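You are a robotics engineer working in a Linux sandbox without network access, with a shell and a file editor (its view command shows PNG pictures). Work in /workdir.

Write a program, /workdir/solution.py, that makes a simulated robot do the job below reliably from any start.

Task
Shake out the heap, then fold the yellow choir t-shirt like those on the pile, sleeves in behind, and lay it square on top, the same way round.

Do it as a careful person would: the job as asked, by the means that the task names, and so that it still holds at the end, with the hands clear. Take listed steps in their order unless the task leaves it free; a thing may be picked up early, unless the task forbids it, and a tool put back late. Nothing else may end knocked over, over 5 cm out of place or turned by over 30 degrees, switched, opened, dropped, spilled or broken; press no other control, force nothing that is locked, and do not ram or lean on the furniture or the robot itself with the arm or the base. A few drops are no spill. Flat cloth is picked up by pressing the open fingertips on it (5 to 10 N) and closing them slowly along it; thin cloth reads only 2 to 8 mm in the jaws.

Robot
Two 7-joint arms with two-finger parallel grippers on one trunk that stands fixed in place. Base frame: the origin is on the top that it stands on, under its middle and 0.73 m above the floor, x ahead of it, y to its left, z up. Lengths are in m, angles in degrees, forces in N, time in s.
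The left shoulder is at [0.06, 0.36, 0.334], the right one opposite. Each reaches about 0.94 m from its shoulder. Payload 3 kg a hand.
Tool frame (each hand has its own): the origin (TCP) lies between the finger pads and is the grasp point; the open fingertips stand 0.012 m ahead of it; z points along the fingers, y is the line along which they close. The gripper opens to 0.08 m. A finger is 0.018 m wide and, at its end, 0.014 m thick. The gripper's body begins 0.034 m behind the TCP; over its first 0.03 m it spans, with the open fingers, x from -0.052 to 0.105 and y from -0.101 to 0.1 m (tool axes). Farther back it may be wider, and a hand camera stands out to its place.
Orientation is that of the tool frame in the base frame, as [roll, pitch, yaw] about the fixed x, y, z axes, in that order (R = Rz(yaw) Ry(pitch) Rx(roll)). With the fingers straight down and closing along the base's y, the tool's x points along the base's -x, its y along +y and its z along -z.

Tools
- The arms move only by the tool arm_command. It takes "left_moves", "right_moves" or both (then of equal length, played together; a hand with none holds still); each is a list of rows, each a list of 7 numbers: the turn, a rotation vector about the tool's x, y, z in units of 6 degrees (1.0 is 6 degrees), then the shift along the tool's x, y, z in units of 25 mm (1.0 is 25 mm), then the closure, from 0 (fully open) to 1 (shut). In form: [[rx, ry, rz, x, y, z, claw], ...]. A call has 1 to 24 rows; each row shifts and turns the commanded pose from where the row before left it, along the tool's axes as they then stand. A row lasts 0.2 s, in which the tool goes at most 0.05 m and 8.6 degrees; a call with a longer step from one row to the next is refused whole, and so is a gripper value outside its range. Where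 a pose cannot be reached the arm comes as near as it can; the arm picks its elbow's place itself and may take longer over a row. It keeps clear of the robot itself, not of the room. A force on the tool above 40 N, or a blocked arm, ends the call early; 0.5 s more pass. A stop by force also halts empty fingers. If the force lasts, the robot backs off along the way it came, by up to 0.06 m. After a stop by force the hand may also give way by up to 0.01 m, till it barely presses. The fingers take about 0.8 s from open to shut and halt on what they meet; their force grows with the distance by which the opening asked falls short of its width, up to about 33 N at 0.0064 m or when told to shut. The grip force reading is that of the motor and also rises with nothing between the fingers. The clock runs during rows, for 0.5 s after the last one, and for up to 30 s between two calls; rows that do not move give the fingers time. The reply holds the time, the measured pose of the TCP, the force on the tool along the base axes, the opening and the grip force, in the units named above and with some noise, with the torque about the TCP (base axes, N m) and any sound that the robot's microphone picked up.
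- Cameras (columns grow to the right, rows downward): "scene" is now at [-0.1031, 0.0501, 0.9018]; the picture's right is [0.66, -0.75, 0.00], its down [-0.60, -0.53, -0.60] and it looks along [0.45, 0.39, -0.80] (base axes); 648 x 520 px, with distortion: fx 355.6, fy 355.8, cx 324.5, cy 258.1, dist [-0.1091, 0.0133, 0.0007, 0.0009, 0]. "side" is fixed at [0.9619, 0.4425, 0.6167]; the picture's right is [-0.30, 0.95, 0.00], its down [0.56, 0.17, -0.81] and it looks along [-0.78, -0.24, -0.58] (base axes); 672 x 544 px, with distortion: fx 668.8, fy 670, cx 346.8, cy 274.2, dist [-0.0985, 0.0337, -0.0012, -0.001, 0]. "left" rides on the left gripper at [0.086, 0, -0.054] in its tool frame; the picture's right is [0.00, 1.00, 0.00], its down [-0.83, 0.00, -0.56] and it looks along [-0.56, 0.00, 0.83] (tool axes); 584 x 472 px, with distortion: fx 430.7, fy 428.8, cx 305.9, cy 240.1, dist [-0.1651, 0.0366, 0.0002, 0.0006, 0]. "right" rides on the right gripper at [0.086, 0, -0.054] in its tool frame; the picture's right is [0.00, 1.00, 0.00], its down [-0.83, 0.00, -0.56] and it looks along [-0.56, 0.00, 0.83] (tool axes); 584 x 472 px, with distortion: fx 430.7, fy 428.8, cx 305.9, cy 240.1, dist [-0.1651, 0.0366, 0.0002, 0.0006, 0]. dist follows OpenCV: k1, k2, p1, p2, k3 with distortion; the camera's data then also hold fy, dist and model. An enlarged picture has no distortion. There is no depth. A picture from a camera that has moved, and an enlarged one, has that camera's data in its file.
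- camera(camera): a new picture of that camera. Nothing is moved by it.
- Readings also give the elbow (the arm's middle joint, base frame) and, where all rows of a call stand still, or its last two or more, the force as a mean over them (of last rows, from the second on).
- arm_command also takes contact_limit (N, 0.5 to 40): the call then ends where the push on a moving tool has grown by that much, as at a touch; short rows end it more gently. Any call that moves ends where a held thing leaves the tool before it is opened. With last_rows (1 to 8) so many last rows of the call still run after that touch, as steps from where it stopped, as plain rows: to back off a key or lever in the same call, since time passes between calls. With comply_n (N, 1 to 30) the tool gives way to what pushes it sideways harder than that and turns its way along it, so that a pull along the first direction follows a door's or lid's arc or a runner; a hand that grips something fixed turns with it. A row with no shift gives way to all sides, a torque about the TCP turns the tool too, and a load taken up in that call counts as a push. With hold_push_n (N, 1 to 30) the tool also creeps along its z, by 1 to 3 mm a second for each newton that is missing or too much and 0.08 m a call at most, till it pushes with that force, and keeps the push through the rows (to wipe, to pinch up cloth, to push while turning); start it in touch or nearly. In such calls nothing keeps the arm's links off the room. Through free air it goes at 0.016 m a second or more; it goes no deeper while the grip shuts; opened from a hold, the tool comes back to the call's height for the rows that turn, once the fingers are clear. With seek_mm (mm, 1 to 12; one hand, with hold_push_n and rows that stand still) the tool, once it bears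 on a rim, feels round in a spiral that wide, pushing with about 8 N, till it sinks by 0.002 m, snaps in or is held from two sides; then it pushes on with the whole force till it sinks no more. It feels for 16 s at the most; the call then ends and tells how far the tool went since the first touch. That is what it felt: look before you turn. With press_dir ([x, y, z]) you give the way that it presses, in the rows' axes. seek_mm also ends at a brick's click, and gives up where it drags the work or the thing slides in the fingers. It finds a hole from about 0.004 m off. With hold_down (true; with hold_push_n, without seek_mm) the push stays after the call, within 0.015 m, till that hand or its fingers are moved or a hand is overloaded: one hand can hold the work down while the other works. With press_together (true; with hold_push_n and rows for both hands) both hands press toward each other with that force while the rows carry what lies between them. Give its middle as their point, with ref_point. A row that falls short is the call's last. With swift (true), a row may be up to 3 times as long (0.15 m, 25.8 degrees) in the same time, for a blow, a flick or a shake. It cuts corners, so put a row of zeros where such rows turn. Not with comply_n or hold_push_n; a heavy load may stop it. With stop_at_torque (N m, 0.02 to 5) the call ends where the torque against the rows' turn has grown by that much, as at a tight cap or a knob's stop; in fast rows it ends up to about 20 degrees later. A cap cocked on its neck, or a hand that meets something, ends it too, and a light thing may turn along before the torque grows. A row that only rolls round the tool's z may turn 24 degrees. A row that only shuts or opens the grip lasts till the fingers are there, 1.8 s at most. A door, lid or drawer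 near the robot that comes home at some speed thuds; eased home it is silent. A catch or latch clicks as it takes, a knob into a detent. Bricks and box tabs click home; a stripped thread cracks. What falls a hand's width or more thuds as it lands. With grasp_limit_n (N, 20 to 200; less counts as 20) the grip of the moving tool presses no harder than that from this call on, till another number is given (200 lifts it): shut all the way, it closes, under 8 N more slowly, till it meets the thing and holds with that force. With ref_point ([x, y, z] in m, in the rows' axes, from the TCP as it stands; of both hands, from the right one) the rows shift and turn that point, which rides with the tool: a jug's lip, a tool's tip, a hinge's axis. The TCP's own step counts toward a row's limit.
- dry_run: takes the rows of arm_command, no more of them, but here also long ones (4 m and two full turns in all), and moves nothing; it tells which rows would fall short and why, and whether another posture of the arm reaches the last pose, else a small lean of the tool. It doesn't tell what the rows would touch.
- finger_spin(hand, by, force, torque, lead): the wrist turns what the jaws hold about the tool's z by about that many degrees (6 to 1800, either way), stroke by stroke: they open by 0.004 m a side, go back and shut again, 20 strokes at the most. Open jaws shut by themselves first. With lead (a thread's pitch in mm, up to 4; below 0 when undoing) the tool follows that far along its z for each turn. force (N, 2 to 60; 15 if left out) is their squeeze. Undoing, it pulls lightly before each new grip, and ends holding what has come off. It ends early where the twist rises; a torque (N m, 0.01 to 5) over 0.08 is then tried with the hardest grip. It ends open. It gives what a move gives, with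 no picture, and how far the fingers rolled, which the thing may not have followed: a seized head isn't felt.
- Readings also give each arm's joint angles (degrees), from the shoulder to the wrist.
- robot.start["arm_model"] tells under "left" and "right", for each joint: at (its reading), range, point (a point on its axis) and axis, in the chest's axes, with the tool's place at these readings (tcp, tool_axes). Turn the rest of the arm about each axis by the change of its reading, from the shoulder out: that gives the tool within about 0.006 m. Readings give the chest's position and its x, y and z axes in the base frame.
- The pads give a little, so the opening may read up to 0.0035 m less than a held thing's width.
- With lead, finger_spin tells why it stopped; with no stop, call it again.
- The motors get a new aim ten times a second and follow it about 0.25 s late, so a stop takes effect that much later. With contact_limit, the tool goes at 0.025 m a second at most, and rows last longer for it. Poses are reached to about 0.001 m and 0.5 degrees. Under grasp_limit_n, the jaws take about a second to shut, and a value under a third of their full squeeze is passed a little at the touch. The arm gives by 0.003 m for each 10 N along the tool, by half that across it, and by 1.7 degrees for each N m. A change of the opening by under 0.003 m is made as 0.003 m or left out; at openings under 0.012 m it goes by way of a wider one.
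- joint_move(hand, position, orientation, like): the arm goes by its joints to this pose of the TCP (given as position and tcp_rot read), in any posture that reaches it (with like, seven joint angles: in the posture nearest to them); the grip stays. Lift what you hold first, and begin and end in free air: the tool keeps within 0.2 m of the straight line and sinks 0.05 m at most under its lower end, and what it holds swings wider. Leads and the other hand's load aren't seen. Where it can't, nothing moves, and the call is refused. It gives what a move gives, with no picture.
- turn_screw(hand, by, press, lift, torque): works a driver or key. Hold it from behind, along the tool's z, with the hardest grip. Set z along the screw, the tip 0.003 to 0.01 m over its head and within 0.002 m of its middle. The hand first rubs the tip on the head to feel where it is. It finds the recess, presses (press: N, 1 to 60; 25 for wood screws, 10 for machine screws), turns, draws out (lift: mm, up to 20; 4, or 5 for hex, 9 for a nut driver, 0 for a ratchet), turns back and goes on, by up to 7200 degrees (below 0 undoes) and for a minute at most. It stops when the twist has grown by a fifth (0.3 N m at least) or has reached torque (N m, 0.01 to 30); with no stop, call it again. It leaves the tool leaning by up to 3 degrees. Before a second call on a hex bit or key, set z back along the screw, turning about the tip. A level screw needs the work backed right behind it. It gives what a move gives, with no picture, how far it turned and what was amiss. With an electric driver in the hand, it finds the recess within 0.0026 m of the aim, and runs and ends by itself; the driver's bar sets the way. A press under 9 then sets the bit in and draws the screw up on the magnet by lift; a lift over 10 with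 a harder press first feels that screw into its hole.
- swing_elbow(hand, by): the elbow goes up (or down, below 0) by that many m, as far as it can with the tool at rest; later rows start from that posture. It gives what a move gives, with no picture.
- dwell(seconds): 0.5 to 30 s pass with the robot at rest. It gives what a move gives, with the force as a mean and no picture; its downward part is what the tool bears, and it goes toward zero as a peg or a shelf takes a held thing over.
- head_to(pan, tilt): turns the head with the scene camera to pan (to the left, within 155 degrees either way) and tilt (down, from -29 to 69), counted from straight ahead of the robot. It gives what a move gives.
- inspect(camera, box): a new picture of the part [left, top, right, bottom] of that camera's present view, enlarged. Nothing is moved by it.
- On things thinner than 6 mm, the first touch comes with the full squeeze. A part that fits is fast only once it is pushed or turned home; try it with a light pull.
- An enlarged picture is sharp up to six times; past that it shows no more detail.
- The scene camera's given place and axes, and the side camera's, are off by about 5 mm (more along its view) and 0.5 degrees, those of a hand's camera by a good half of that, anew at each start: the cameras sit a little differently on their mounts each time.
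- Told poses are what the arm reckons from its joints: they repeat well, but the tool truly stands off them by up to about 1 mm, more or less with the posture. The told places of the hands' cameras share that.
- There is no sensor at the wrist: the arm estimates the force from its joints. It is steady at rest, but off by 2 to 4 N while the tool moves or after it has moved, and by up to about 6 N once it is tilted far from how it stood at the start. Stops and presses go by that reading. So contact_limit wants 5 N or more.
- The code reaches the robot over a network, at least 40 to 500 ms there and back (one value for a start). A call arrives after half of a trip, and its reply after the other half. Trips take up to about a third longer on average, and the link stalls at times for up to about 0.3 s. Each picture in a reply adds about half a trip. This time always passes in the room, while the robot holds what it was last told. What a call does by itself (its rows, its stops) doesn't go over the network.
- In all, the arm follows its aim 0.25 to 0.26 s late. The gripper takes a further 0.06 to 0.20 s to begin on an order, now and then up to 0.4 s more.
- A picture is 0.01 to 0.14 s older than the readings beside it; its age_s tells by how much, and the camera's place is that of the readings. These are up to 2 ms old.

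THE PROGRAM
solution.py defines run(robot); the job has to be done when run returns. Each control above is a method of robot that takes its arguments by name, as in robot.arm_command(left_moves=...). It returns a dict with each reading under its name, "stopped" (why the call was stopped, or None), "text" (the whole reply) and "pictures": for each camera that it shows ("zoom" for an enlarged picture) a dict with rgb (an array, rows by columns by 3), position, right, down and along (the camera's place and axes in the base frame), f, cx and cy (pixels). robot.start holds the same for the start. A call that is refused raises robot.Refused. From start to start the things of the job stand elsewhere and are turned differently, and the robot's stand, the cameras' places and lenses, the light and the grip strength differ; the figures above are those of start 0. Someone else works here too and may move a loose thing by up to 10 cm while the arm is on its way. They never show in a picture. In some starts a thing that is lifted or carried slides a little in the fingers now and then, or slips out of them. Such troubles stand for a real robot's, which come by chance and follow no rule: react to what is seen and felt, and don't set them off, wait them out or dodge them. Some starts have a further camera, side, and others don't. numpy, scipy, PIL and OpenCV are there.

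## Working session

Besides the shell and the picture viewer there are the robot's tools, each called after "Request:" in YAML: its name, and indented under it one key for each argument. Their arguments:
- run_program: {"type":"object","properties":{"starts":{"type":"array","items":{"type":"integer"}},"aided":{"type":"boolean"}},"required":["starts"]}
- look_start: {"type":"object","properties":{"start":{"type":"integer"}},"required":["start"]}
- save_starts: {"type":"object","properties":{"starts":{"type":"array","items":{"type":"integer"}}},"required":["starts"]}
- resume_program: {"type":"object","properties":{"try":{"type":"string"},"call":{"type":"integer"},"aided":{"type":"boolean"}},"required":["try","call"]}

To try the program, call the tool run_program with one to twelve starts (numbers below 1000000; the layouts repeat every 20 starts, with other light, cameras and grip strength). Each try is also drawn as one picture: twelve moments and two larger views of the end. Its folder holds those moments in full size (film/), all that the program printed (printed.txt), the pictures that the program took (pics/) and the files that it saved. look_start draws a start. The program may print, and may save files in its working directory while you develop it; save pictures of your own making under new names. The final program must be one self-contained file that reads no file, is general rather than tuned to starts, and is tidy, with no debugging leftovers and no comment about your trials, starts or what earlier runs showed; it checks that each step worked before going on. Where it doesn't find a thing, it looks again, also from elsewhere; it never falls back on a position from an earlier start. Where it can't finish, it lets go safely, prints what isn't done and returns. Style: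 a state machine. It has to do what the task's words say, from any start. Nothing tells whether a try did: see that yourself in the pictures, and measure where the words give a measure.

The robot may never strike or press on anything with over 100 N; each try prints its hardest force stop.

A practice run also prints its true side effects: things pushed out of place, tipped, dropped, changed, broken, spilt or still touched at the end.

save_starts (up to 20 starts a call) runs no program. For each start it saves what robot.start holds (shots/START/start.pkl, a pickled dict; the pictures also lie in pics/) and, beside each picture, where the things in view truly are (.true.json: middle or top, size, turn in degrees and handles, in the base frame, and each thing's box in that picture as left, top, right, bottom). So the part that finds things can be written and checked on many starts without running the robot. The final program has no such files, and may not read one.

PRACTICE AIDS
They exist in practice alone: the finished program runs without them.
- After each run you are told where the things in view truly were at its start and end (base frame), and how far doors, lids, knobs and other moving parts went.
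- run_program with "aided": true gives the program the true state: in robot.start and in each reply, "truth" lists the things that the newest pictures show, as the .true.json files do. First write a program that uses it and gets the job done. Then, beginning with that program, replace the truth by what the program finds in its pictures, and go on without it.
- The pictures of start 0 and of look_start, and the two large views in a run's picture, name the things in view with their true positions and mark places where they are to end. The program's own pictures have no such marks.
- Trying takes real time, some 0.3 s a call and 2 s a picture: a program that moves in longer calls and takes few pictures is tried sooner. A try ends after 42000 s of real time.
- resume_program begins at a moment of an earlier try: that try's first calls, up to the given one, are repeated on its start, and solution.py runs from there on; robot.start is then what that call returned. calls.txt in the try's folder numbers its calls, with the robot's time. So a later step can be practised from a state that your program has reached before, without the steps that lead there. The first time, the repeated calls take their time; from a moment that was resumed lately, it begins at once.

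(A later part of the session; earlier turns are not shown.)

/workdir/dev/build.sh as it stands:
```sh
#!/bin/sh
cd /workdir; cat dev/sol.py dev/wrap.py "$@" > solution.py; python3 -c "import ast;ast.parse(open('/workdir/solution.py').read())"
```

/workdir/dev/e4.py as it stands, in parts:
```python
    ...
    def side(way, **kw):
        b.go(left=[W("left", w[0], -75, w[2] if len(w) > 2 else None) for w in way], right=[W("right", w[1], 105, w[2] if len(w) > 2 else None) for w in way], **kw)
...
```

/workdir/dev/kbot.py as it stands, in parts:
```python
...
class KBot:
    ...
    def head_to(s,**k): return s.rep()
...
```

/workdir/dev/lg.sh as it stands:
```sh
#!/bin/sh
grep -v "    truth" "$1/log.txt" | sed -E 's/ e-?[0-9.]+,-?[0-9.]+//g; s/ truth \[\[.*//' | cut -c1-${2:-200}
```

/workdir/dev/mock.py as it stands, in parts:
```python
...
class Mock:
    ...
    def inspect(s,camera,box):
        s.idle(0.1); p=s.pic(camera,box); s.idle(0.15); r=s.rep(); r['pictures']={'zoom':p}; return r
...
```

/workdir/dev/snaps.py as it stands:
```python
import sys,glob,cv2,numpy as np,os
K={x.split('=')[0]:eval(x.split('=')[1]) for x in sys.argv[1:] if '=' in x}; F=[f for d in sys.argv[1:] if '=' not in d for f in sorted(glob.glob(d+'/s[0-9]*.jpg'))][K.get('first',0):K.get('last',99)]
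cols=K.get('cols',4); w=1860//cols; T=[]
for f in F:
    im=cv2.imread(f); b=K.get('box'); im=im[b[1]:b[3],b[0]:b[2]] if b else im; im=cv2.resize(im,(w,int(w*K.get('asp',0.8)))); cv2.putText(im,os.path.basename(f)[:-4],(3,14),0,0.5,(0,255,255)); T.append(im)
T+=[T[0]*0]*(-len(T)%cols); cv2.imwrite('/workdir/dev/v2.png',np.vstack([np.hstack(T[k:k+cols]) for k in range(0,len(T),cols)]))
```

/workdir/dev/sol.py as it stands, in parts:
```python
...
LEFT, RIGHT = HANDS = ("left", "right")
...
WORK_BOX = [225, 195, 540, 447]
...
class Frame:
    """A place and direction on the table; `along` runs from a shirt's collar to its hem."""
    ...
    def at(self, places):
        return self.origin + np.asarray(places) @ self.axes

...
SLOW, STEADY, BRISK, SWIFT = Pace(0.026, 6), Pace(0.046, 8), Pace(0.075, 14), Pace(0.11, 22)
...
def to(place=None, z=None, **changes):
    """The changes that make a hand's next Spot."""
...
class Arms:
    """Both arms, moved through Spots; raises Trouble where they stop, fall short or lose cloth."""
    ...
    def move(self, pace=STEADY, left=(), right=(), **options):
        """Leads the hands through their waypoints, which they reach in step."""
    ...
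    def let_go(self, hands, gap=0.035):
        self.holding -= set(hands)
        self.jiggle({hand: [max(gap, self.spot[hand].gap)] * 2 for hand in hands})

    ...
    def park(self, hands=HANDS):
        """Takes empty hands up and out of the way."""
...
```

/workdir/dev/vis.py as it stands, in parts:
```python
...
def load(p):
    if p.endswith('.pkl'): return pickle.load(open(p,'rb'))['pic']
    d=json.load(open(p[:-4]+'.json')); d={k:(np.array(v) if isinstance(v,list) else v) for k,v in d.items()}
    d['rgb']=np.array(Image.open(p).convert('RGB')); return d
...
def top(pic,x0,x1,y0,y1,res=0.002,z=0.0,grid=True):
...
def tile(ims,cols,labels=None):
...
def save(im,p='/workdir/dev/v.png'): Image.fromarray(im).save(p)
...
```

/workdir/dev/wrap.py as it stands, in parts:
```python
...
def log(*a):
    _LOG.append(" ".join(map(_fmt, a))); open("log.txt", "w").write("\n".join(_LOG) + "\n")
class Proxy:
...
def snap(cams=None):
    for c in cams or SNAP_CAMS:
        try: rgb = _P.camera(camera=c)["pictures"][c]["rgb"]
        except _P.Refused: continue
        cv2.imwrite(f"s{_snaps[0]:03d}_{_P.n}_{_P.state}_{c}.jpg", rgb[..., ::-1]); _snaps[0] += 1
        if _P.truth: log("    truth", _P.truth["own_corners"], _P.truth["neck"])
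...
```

View /workdir/dev/v.png

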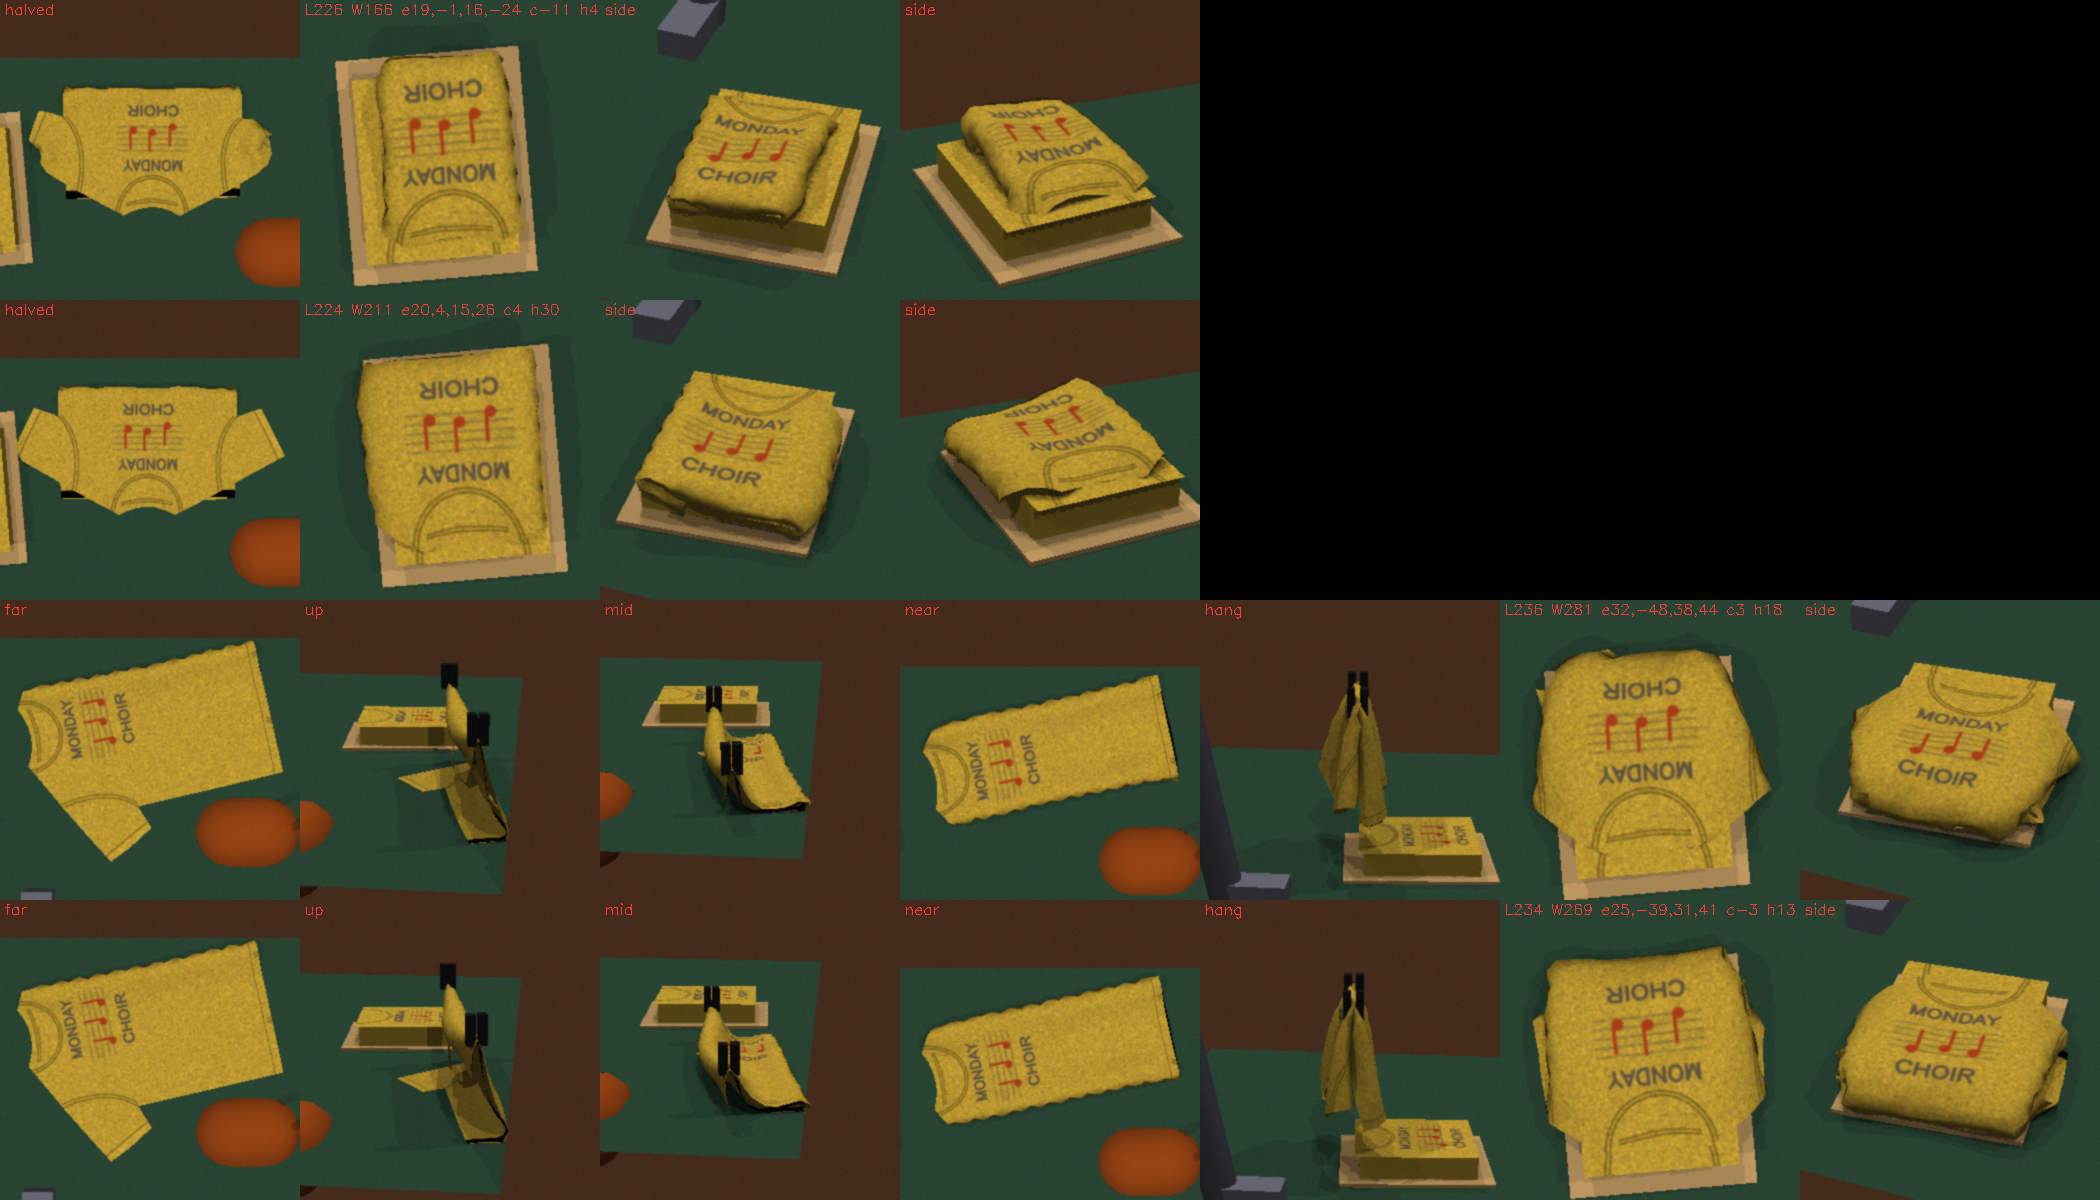

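```bash
cd /workdir; python3 dev/snaps.py runs/015_start0 cols=3 first=7 box="(140,120,460,440)" asp=1; dev/lg.sh runs/015_start0 230 | tail -32; grep "    truth" runs/015_start0/log.txt | tail -7
```

```text
  #19 t=148.1 r=318 j | r0 [0.42, -0.55, 0.25] F[-0.8, 2.0, -0.7] g35.4 q3=-22
  #20 t=150.1 r=323 j | l0 [0.346, 0.153, 0.3] F[0.3, 0.1, 0.7] g34.8 q3=27
    fit [0.303, 0.201] 6.0 match 0.973
    look True area 0.08 edge 0.536 shift [-0.002, -0.001]
    fit [0.266, -0.103] 0.0 match 1.0
    seen (-0.08, 0.08, -0.01, 0.03) 1.0
    pinch left [0.489, -0.177] yaw -180.0
    pinch right [0.31, -0.177] yaw 180.0
  #23 t=153.5 r=333 a | l6 [0.489, -0.178, 0.111] F[-0.9, -0.6, 0.5] g46.7 q3=32 | r6 [0.312, -0.177, 0.109] F[0.0, 1.6, 0.7] g47.0 q3=-6
  #24 t=154.9 r=338 j | l0 [0.488, -0.178, 0.111] F[0.6, 0.7, 1.3] g46.7 q3=20
    offset [-0.004, 0.002] agree 0.996
    offset [0.004, -0.002] agree 0.995
  #27 t=157.8 r=369 a | l4 [0.489, -0.176, 0.022] F[0.7, 0.6, 1.3] g45.6 q3=19 | r4 [0.31, -0.176, 0.02] F[0.8, 1.2, 1.5] g45.1 q3=3
  #28 t=160.8 r=430 a | l11 [0.486, -0.178, 0.017] F[0.8, -0.1, 6.7] g4.3 q3=19 | r11 [0.309, -0.175, 0.017] F[-0.9, 0.1, 5.5] g7.0 q3=3
  #29 t=166.9 r=567 a | l3 [0.488, -0.175, 0.037] F[0.7, -1.1, 0.3] g60.2 q3=20
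  #30 t=168.2 r=597 a | l3 [0.489, -0.177, 0.021] F[0.0, 1.4, 1.1] g60.2 q3=20
  #31 t=171.3 r=667 a | l12 [0.486, -0.178, 0.017] F[1.4, 0.4, 7.0] g6.2 q3=20
== stack after #31 t=171.3 holding=['left', 'right']
  #32 t=173.2 r=706 a | l5 [0.486, -0.178, 0.226] F[1.0, -0.3, 1.7] g5.4 q3=24 | r5 [0.308, -0.176, 0.227] F[0.5, 0.0, -1.0] g6.7 q3=-6
  #34 t=175.2 r=739 a | l4 [0.486, -0.177, 0.4] F[1.6, 0.9, -0.6] g5.4 q3=26 | r4 [0.309, -0.176, 0.4] F[-1.8, 1.0, -1.1] g6.7 q3=-4
  #36 t=178.4 r=807 a | l7 [0.418, 0.111, 0.407] F[0.5, -0.3, 2.8] g5.4 q3=16 | r7 [0.24, 0.094, 0.406] F[-1.4, -0.2, 0.6] g6.5 q3=3
  #38 t=181.7 r=881 a | l7 [0.408, 0.209, 0.286] F[1.6, 0.7, 1.5] g5.4 q3=11 | r7 [0.231, 0.19, 0.286] F[-1.5, 0.5, 2.6] g6.5 q3=3
  #40 t=184.9 r=952 a | l7 [0.405, 0.241, 0.151] F[0.9, 0.3, 1.5] g5.4 q3=9 | r7 [0.226, 0.221, 0.151] F[-0.3, 1.5, 2.3] g6.5 q3=14
  #42 t=187.1 r=1005 a | l5 [0.414, 0.152, 0.073] F[-1.0, 1.3, 0.5] g5.4 q3=13 | r5 [0.237, 0.134, 0.073] F[-1.7, 1.6, 2.2] g6.5 q3=-29
  #44 t=188.6 r=1050 a | l2 [0.413, 0.152, 0.073] F[-0.4, 0.6, -0.3] g35.4 q3=13 | r2 [0.237, 0.134, 0.073] F[-0.8, 0.6, 2.0] g34.6 q3=-28
  #45 t=189.7 r=1079 a | l2 [0.418, 0.128, 0.147] F[0.9, -0.7, 0.8] g35.4 q3=15 | r2 [0.24, 0.109, 0.148] F[-1.6, 2.4, 0.3] g34.6 q3=-30
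== check after #45 t=189.7 holding=[]
  #46 t=192.6 r=1094 j | l0 [0.44, 0.27, 0.28] F[2.7, -0.6, 0.5] g35.4 q3=-12
  #47 t=196.8 r=1105 j | r0 [0.42, -0.55, 0.25] F[0.1, 0.7, 1.0] g34.6 q3=-23
  #48 t=198.8 r=1111 j | l0 [0.343, 0.152, 0.3] F[0.8, -0.6, 1.1] g35.4 q3=27
  #50 t=201.3 r=1121 j | l0 [0.44, 0.271, 0.28] F[0.8, -0.2, -0.9] g35.4 q3=-12
END done True t 201.3 real 1120.827
    truth [[0.302, -0.255, 0.002], [0.325, 0.042, 0.002], [0.37, 0.076, 0.001], [0.392, -0.278, 0.001]] [0.28, -0.105, 0.002]
    truth [[0.302, -0.177, 0.143], [0.335, -0.16, 0.004], [0.367, -0.059, 0.003], [0.393, -0.206, 0.079]] [0.281, -0.166, 0.161]
    truth [[0.303, -0.178, 0.316], [0.334, -0.183, 0.171], [0.372, -0.142, 0.096], [0.394, -0.21, 0.252]] [0.282, -0.162, 0.334]
    truth [[0.234, 0.104, 0.323], [0.263, 0.106, 0.179], [0.289, 0.155, 0.107], [0.326, 0.079, 0.256]] [0.21, 0.114, 0.347]
    truth [[0.224, 0.198, 0.203], [0.253, 0.187, 0.061], [0.284, 0.16, 0.05], [0.316, 0.175, 0.136]] [0.201, 0.213, 0.228]
    truth [[0.219, 0.26, 0.078], [0.255, 0.189, 0.058], [0.283, 0.16, 0.051], [0.306, 0.231, 0.076]] [0.197, 0.247, 0.094]
    truth [[0.226, 0.208, 0.058], [0.255, 0.187, 0.051], [0.283, 0.159, 0.049], [0.31, 0.213, 0.061]] [0.205, 0.191, 0.051]
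```

View /workdir/dev/v2.png

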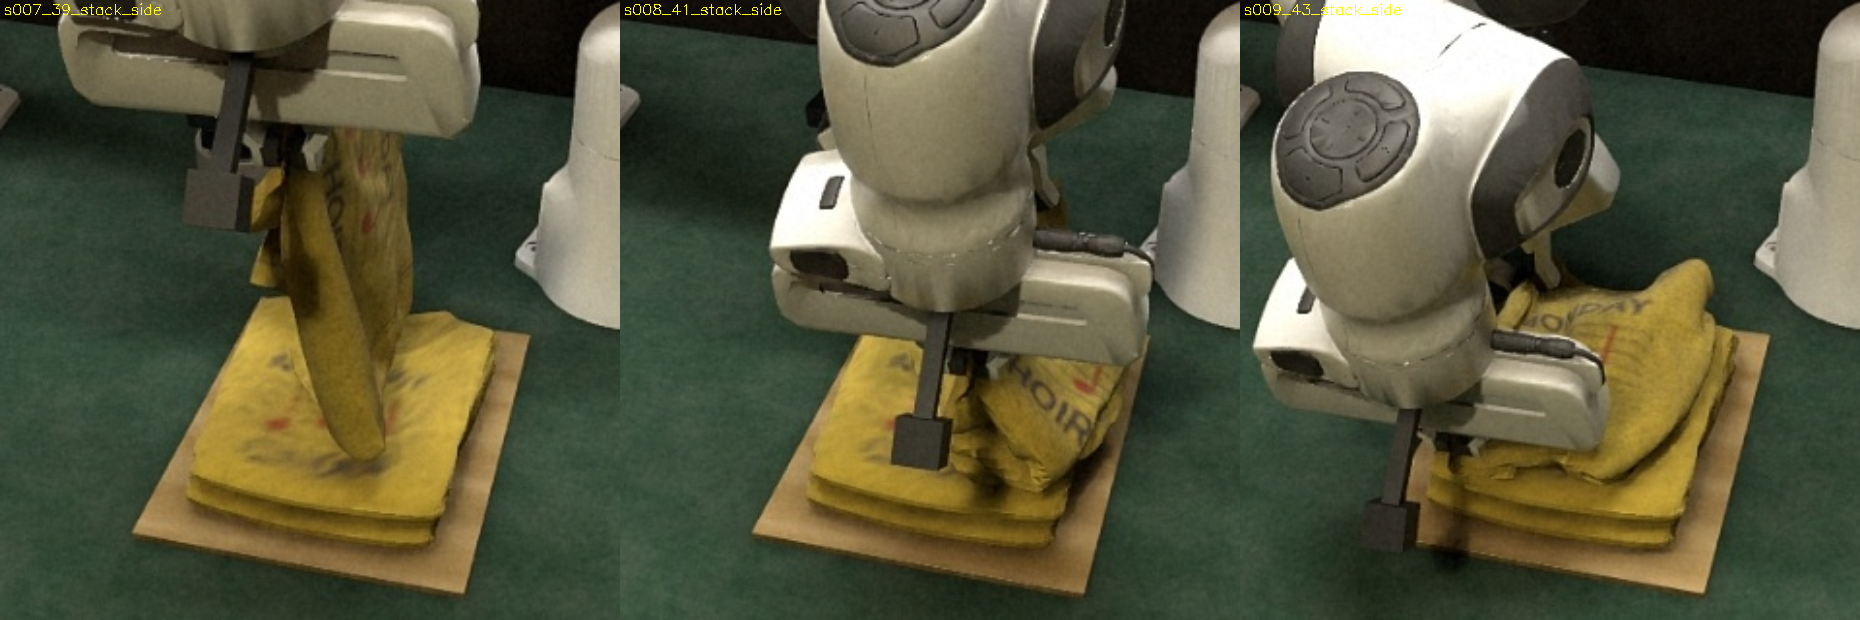

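```bash
cd /workdir; sed -n 108,124p runs/015_start0/calls.txt | cut -c1-150; head -5 runs/015_start0/calls.txt | cut -c1-150; grep -n "" runs/013_start0/calls.txt | sed -n 60,66p | cut -c1-120; cat dev/rec.py dev/vis.py | head -60
```

```text
108 189.7 s arm_command
109 192.6 s joint_move
110 196.8 s joint_move
111 198.8 s joint_move
112 199.0 s camera
113 201.3 s joint_move
1 4.7 s joint_move
2 6.4 s head_to
3 7.9 s arm_command
4 8.2 s camera
5 9.4 s arm_command
60:60 115.3 s arm_command
61:61 117.3 s joint_move
62:62 118.9 s joint_move
63:63 119.2 s inspect
64:64 121.2 s joint_move
65:65 122.7 s arm_command
66:66 122.9 s camera
import sys,glob,pickle,cv2,numpy as np; sys.path.insert(0,'/workdir/dev')
from kbot import loadsol
sol=loadsol()
def recs(d):
    out=[]
    for f in sorted(glob.glob(f'{d}/v*.pkl')):
        r=pickle.load(open(f,'rb')); r['pic']['rgb']=cv2.imdecode(r['pic']['rgb'],1); r['n']=int(r['label'].split()[0][1:]); r['state']=r['label'].split()[2]; r['dir']=d; out.append(r)
    return out
def get(run,start,n): return [r for r in recs(f'/workdir/runs/{run:03d}_start{start}') if r['n']==n][0]
def view(r):
    v=sol.View(r['pic'],r['area'],r['height'],r['shift']); v.cloth,v.bare,v.red=r['masks']; return v
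def ortho(r,frame,u=(-0.28,0.28),v=(-0.04,0.5),px=0.001,h=None):
    U,V=np.meshgrid(np.arange(*u,px),np.arange(*v,px)); P=frame.at(np.dstack([U,V]))-r['shift']
    img=cv2.remap(r['pic']['rgb'],*sol.project(r['pic'],np.dstack([P,np.full(U.shape,r['height'] if h is None else h)])),cv2.INTER_CUBIC)[...,::-1].copy()
    return img,lambda p:np.round((np.asarray(p)-[u[0],v[0]])/px).astype(np.int32)
import pickle, numpy as np, cv2, json, glob
from PIL import Image
def load(p):
    if p.endswith('.pkl'): return pickle.load(open(p,'rb'))['pic']
    d=json.load(open(p[:-4]+'.json')); d={k:(np.array(v) if isinstance(v,list) else v) for k,v in d.items()}
    d['rgb']=np.array(Image.open(p).convert('RGB')); return d
def project(pic,P):
    P=np.asarray(P,float)-pic['position']
    z=P@pic['along']; x=P@pic['right']/z; y=P@pic['down']/z
    if pic.get('dist') is not None:
        k1,k2,p1,p2,k3=pic['dist']; r2=x*x+y*y; s=1+k1*r2+k2*r2*r2+k3*r2**3
        x,y=x*s+2*p1*x*y+p2*(r2+2*x*x), y*s+p1*(r2+2*y*y)+2*p2*x*y
    return np.stack([pic['f']*x+pic['cx'],pic.get('fy',pic['f'])*y+pic['cy']],-1)
def top(pic,x0,x1,y0,y1,res=0.002,z=0.0,grid=True):
    xs=np.arange(x1,x0,-res); ys=np.arange(y1,y0,-res)
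    X,Y=np.meshgrid(xs,ys,indexing='ij')
    uv=project(pic,np.stack([X,Y,np.full_like(X,z)],-1)).astype(np.float32)
    im=cv2.remap(pic['rgb'],uv[...,0],uv[...,1],cv2.INTER_CUBIC)
    if grid:
        for x in np.arange(np.ceil(x0*10)/10,x1,0.1):
            r=int(round((x1-x)/res)); im[r:r+1,::4]=255; cv2.putText(im,f'{x:.1f}',(2,r-2),0,0.35,(255,255,255))
        for y in np.arange(np.ceil(y0*10)/10,y1,0.1):
            c=int(round((y1-y)/res)); im[::4,c:c+1]=255; cv2.putText(im,f'{y:.1f}',(c+2,10),0,0.35,(255,255,255))
    return im
def tile(ims,cols,labels=None):
    h=max(i.shape[0] for i in ims); w=max(i.shape[1] for i in ims)
    rows=(len(ims)+cols-1)//cols
    W=np.zeros((h*rows,w*cols,3),np.uint8)
    for k,i in enumerate(ims):
        i=np.ascontiguousarray(i if i.ndim==3 else np.stack([i]*3,-1))
        if labels: cv2.putText(i,str(labels[k]),(4,14),0,0.5,(255,60,60),1)
        W[(k//cols)*h:(k//cols)*h+i.shape[0],(k%cols)*w:(k%cols)*w+i.shape[1]]=i
    return W
def save(im,p='/workdir/dev/v.png'): Image.fromarray(im).save(p)
def shot(path,x0=0.06,x1=0.62,y0=-0.50,y1=0.10,res=0.001,z=0.003,grid=True):
    D=pickle.load(open(path,'rb'))
    im=top(D['pic'],x0,x1,y0,y1,res=res,z=z,grid=grid)
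    for T in [t for t in (D.get('truth') or []) if t['name'].startswith('yellow')]:
        for k,p in enumerate(T['own_corners']+[T['neck']]):
            c=(int((y1-p[1])/res),int((x1-p[0])/res)); cv2.circle(im,c,3,(255,0,255),1); cv2.putText(im,'HhSsN'[k],(c[0]+5,c[1]),0,0.5,(255,0,255),1)
    return im
```

```bash
cd /workdir; cat > dev/extra.py <<'EOF'
def run(robot):
    global _P
    _P = Proxy(robot); _P.state = "S"
    arms = Arms(_P); F = Frame((0.39, -0.07), 0); V = {LEFT: 0.1, RIGHT: -0.078}
    def both(*way):
        return {h: [to(F.at((w[0], V[h])), w[1], yaw=-180 if h == LEFT else 180, lean=(20 * (h == LEFT), -(w[2] if len(w) > 2 else 0))) for w in way] for h in HANDS}
    back = [(0.06, 0.13), (0, 0.085), (-0.065, 0.028)]
    variants = [
        ([(-0.17, 0.31), (-0.06, 0.18), (0.125, 0.17)], back),
        ([(-0.17, 0.31), (0, 0.12), (0.17, 0.12)], [(0.10, 0.15), (0.03, 0.125), (-0.01, 0.08), (-0.065, 0.028)]),
        ([(-0.2, 0.31), (-0.1, 0.14), (-0.02, 0.14), (0.085, 0.195)], back),
        ([(-0.2, 0.31), (-0.1, 0.16, 20), (-0.02, 0.16, 45), (0.07, 0.18, 45)], [(0.05, 0.14, 40), (0, 0.09, 20), (-0.065, 0.028)]),
        ([(-0.09, 0.31), (-0.01, 0.225), (0.10, 0.185)], back)]
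    for k, (first, second) in enumerate(variants):
        _P.state = f"V{k+1}"; log("== variant", k + 1)
        arms.move(BRISK, **both((-0.065, 0.2), (first[0][0] * 0.7, 0.33)))
        arms.move(SLOW, **both(*first)); snap(("side",))
        arms.move(SLOW, **both(*second)); snap(("side", "left"))
    arms.let_go(HANDS); arms.park(); _P.head_to(pan=0, tilt=56); snap(("side",)); _P.inspect(camera="scene", box=WORK_BOX)
EOF
dev/build.sh dev/extra.py
```

```text
(no output)
```

Request:
resume_program:
  try: "015_start0"
  call: 94
  aided: true

```text
start 0: the program crashed; ended at 213 s after 20 calls; force stops 0; side effects: choir tee is still touched; picture: runs/016_start0/film.png
truly, at the start (base frame, m): yellow choir t-shirt middle [0.422, 0.481, 0.03], its own corners (two of the hem, then the upper outer ends) [[0.432, 0.512, 0.002], [0.444, 0.454, 0.002], [0.433, 0.37, 0.001], [0.373, 0.517, 0.001]], the middle of its top edge [0.415, 0.463, 0.052], 20% lying open; folded choir t-shirt middle [0.306, 0.203, 0.037], turned 95.0 degrees; folded choir t-shirt middle [0.303, 0.199, 0.016], turned 93.0 degrees; shirt board middle [0.307, 0.202, 0.003], turned 94.0 degrees
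truly, at the end (base frame, m): yellow choir t-shirt middle [0.407, -0.247, 0.175], its own corners (two of the hem, then the upper outer ends) [[0.308, -0.247, 0.19], [0.343, -0.27, 0.044], [0.392, -0.24, 0.001], [0.399, -0.273, 0.124]], the middle of its top edge [0.284, -0.238, 0.205], 10% lying open
Traceback (most recent call last):
  File "solution.py", line 1132, in run
    arms.move(SLOW, **both(*first)); snap(("side",))
    ~~~~~~~~~^^^^^^^^^^^^^^^^^^^^^^
  File "solution.py", line 437, in move
    self.play({hand: path[1:] for hand, path in paths.items()}, **options)
    ~~~~~~~~~^^^^^^^^^^^^^^^^^^^^^^^^^^^^^^^^^^^^^^^^^^^^^^^^^^^^^^^^^^^^^
  File "solution.py", line 1104, in _splay
    if _P.state not in SNAP_IN or not self.holding: return _play(self, paths, **o)
                                                           ~~~~~^^^^^^^^^^^^^^^^^^
  File "solution.py", line 415, in play
    raise Trouble("an arm fell short")
<run_path>.Trouble: an arm fell short
```

```bash
cd /workdir; dev/lg.sh runs/016_start0 330; python3 dev/snaps.py runs/016_start0 cols=3
```

```text
== variant 1
  #1 t=173.4 r=647 a | l5 [0.491, -0.188, 0.326] F[1.8, -0.1, 1.2] g5.4 q3=25 | r5 [0.311, -0.191, 0.328] F[-1.0, 0.5, -0.1] g7.0 q3=-8
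  #2 t=177.7 r=713 a | l18 [0.491, 0.055, 0.17] F[1.1, -0.8, 2.2] g5.4 q3=22 | r18 [0.312, 0.056, 0.169] F[-1.1, -0.5, 0.1] g6.7 q3=2
  #4 t=180.9 r=775 a | l10 [0.49, -0.135, 0.027] F[0.8, 1.1, 2.3] g5.4 q3=20 | r10 [0.312, -0.135, 0.029] F[-0.9, 3.1, 0.9] g7.0 q3=0
== variant 2
  #7 t=184.2 r=841 a | l5 [0.49, -0.188, 0.33] F[0.6, 1.0, -0.5] g5.4 q3=24 | r5 [0.311, -0.188, 0.329] F[-1.0, 2.1, 0.3] g6.7 q3=-7
  #8 t=189.6 r=986 a | l20 [0.49, 0.099, 0.12] F[1.5, -0.7, 0.6] g5.4 q3=18 | r20 [0.312, 0.1, 0.12] F[1.0, 1.3, -0.9] g6.7 q3=4
  #10 t=193.8 r=1050 a | l12 [0.49, -0.134, 0.028] F[0.0, -1.1, 1.1] g5.4 q3=19 | r12 [0.313, -0.134, 0.028] F[0.3, 2.0, -0.5] g7.0 q3=1
== variant 3
  #13 t=196.7 r=1090 a | l6 [0.489, -0.21, 0.33] F[0.6, -0.3, 0.3] g5.4 q3=25 | r6 [0.312, -0.21, 0.329] F[-0.5, 0.0, -0.1] g6.7 q3=-7
  #14 t=202.7 r=1182 a | l20 [0.49, 0.014, 0.194] F[0.6, -1.2, 1.9] g5.4 q3=43 | r20 [0.312, 0.015, 0.196] F[-0.1, 0.7, -2.3] g6.7 q3=2
  #16 t=205.8 r=1226 a | l10 [0.49, -0.135, 0.028] F[0.4, 0.3, 2.7] g5.4 q3=33 | r10 [0.312, -0.136, 0.028] F[0.1, 0.1, 1.2] g6.7 q3=-0
== variant 4
  #19 t=209.3 r=1296 a | l6 [0.491, -0.208, 0.331] F[1.7, -0.6, 1.5] g5.4 q3=39 | r6 [0.313, -0.209, 0.33] F[-2.4, 0.1, -1.3] g6.7 q3=-7
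  #20 t=212.8 r=1350 a | l20 [0.489, -0.256, 0.288] F[0.9, -0.5, 0.3] g5.4 q3=33 | r20 [0.312, -0.245, 0.272] F[1.1, -0.3, 1.8] g6.7 q3=50 left hand out of reach, approached as far as the arm can: row 5 (row 5: the arm is stretched; short by 0.019 m and 5.0 degrees)
```

View /workdir/dev/v2.png

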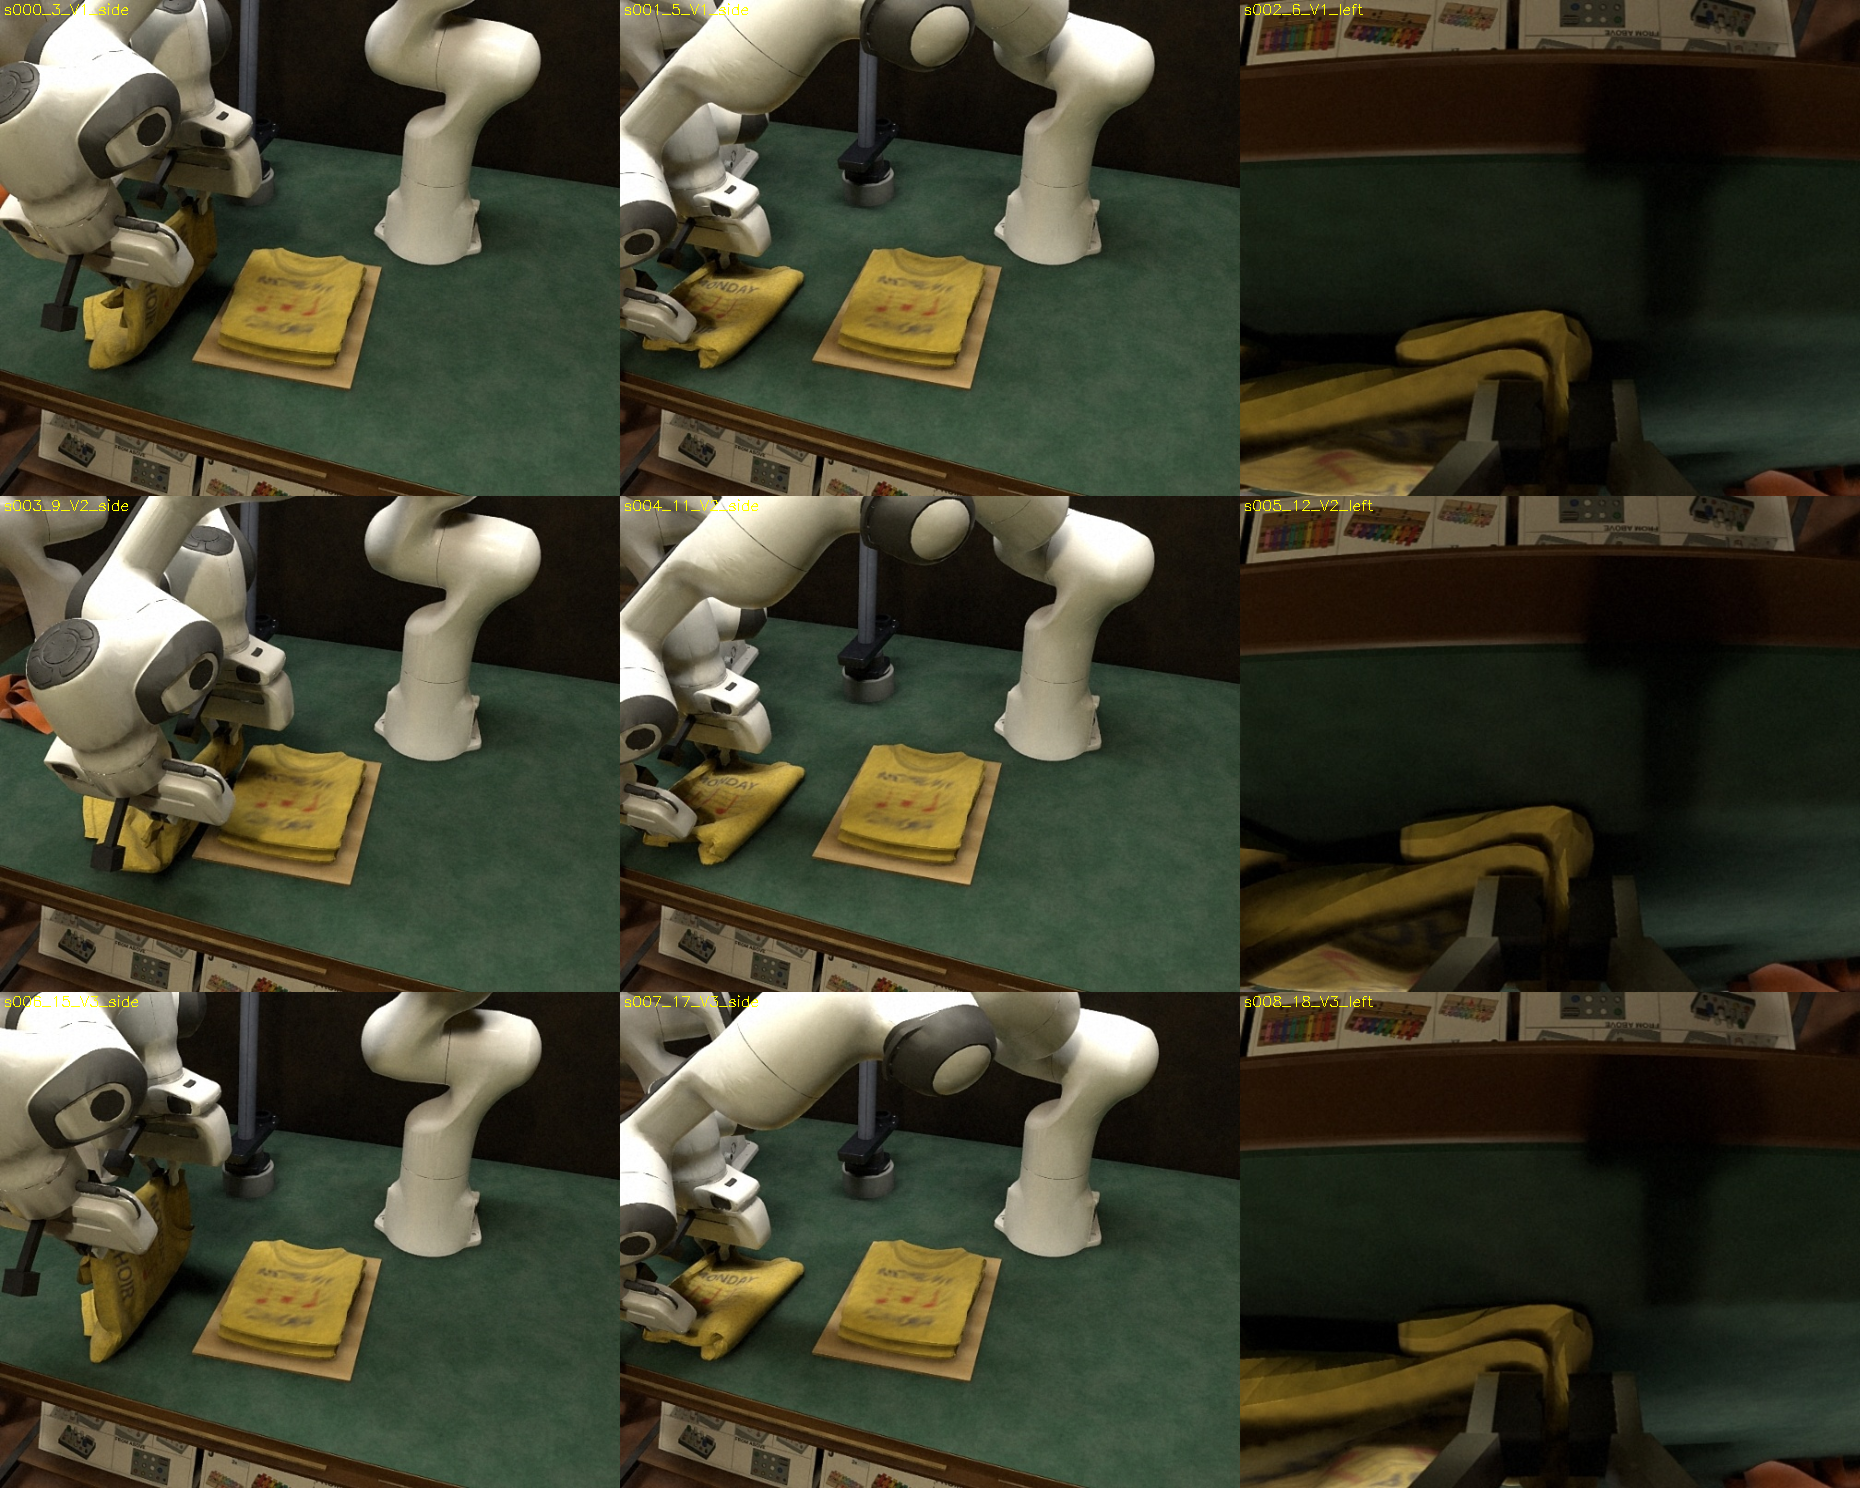

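```bash
cd /workdir; grep "truth" runs/016_start0/log.txt; ls runs/016_start0/pics | tail -20 | tr '\n' ' '; cat > /tmp/o.py <<'EOF'
import sys; sys.path.insert(0,'/workdir/dev')
from vis import *
fs=sorted(glob.glob('/workdir/runs/016_start0/pics/*side.png'))[-6:]
ims=[top(load(f),0.24,0.54,-0.17,0.1,res=0.0006,z=0.01) for f in fs[1::2]]
save(tile(ims,3,['V1','V2','V3']))
EOF
python3 /tmp/o.py
```

```text
    truth [[0.306, 0.047, 0.084], [0.339, -0.035, 0.025], [0.374, -0.105, 0.001], [0.395, 0.009, 0.023]] [0.286, 0.072, 0.103]
    truth [[0.304, -0.074, 0.009], [0.331, -0.069, 0.004], [0.376, -0.113, 0.001], [0.393, -0.022, 0.01]] [0.284, -0.083, 0.003]
    truth [[0.304, -0.074, 0.009], [0.331, -0.069, 0.004], [0.376, -0.113, 0.001], [0.393, -0.022, 0.01]] [0.284, -0.083, 0.003]
    truth [[0.307, 0.074, 0.038], [0.332, -0.037, 0.022], [0.374, -0.104, 0.003], [0.39, 0.009, 0.012]] [0.286, 0.108, 0.053]
    truth [[0.305, -0.074, 0.01], [0.336, -0.075, 0.002], [0.372, -0.119, 0.001], [0.388, -0.016, 0.011]] [0.284, -0.082, 0.003]
    truth [[0.305, -0.074, 0.01], [0.336, -0.075, 0.002], [0.372, -0.119, 0.001], [0.388, -0.016, 0.011]] [0.285, -0.082, 0.003]
    truth [[0.306, 0.007, 0.11], [0.331, -0.055, 0.02], [0.379, -0.107, 0.002], [0.389, -0.011, 0.038]] [0.286, 0.034, 0.13]
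    truth [[0.305, -0.074, 0.009], [0.33, -0.069, 0.002], [0.378, -0.119, 0.001], [0.391, -0.027, 0.012]] [0.284, -0.084, 0.002]
    truth [[0.305, -0.074, 0.009], [0.33, -0.069, 0.002], [0.378, -0.119, 0.001], [0.391, -0.027, 0.012]] [0.284, -0.084, 0.002]
123_side.json 123_side.png 125_side.json 125_side.png 126_left.json 126_left.png 130_side.json 130_side.png 132_side.json 132_side.png 133_left.json 133_left.png 137_side.json 137_side.png 139_side.json 139_side.png 140_left.json 140_left.png 
```

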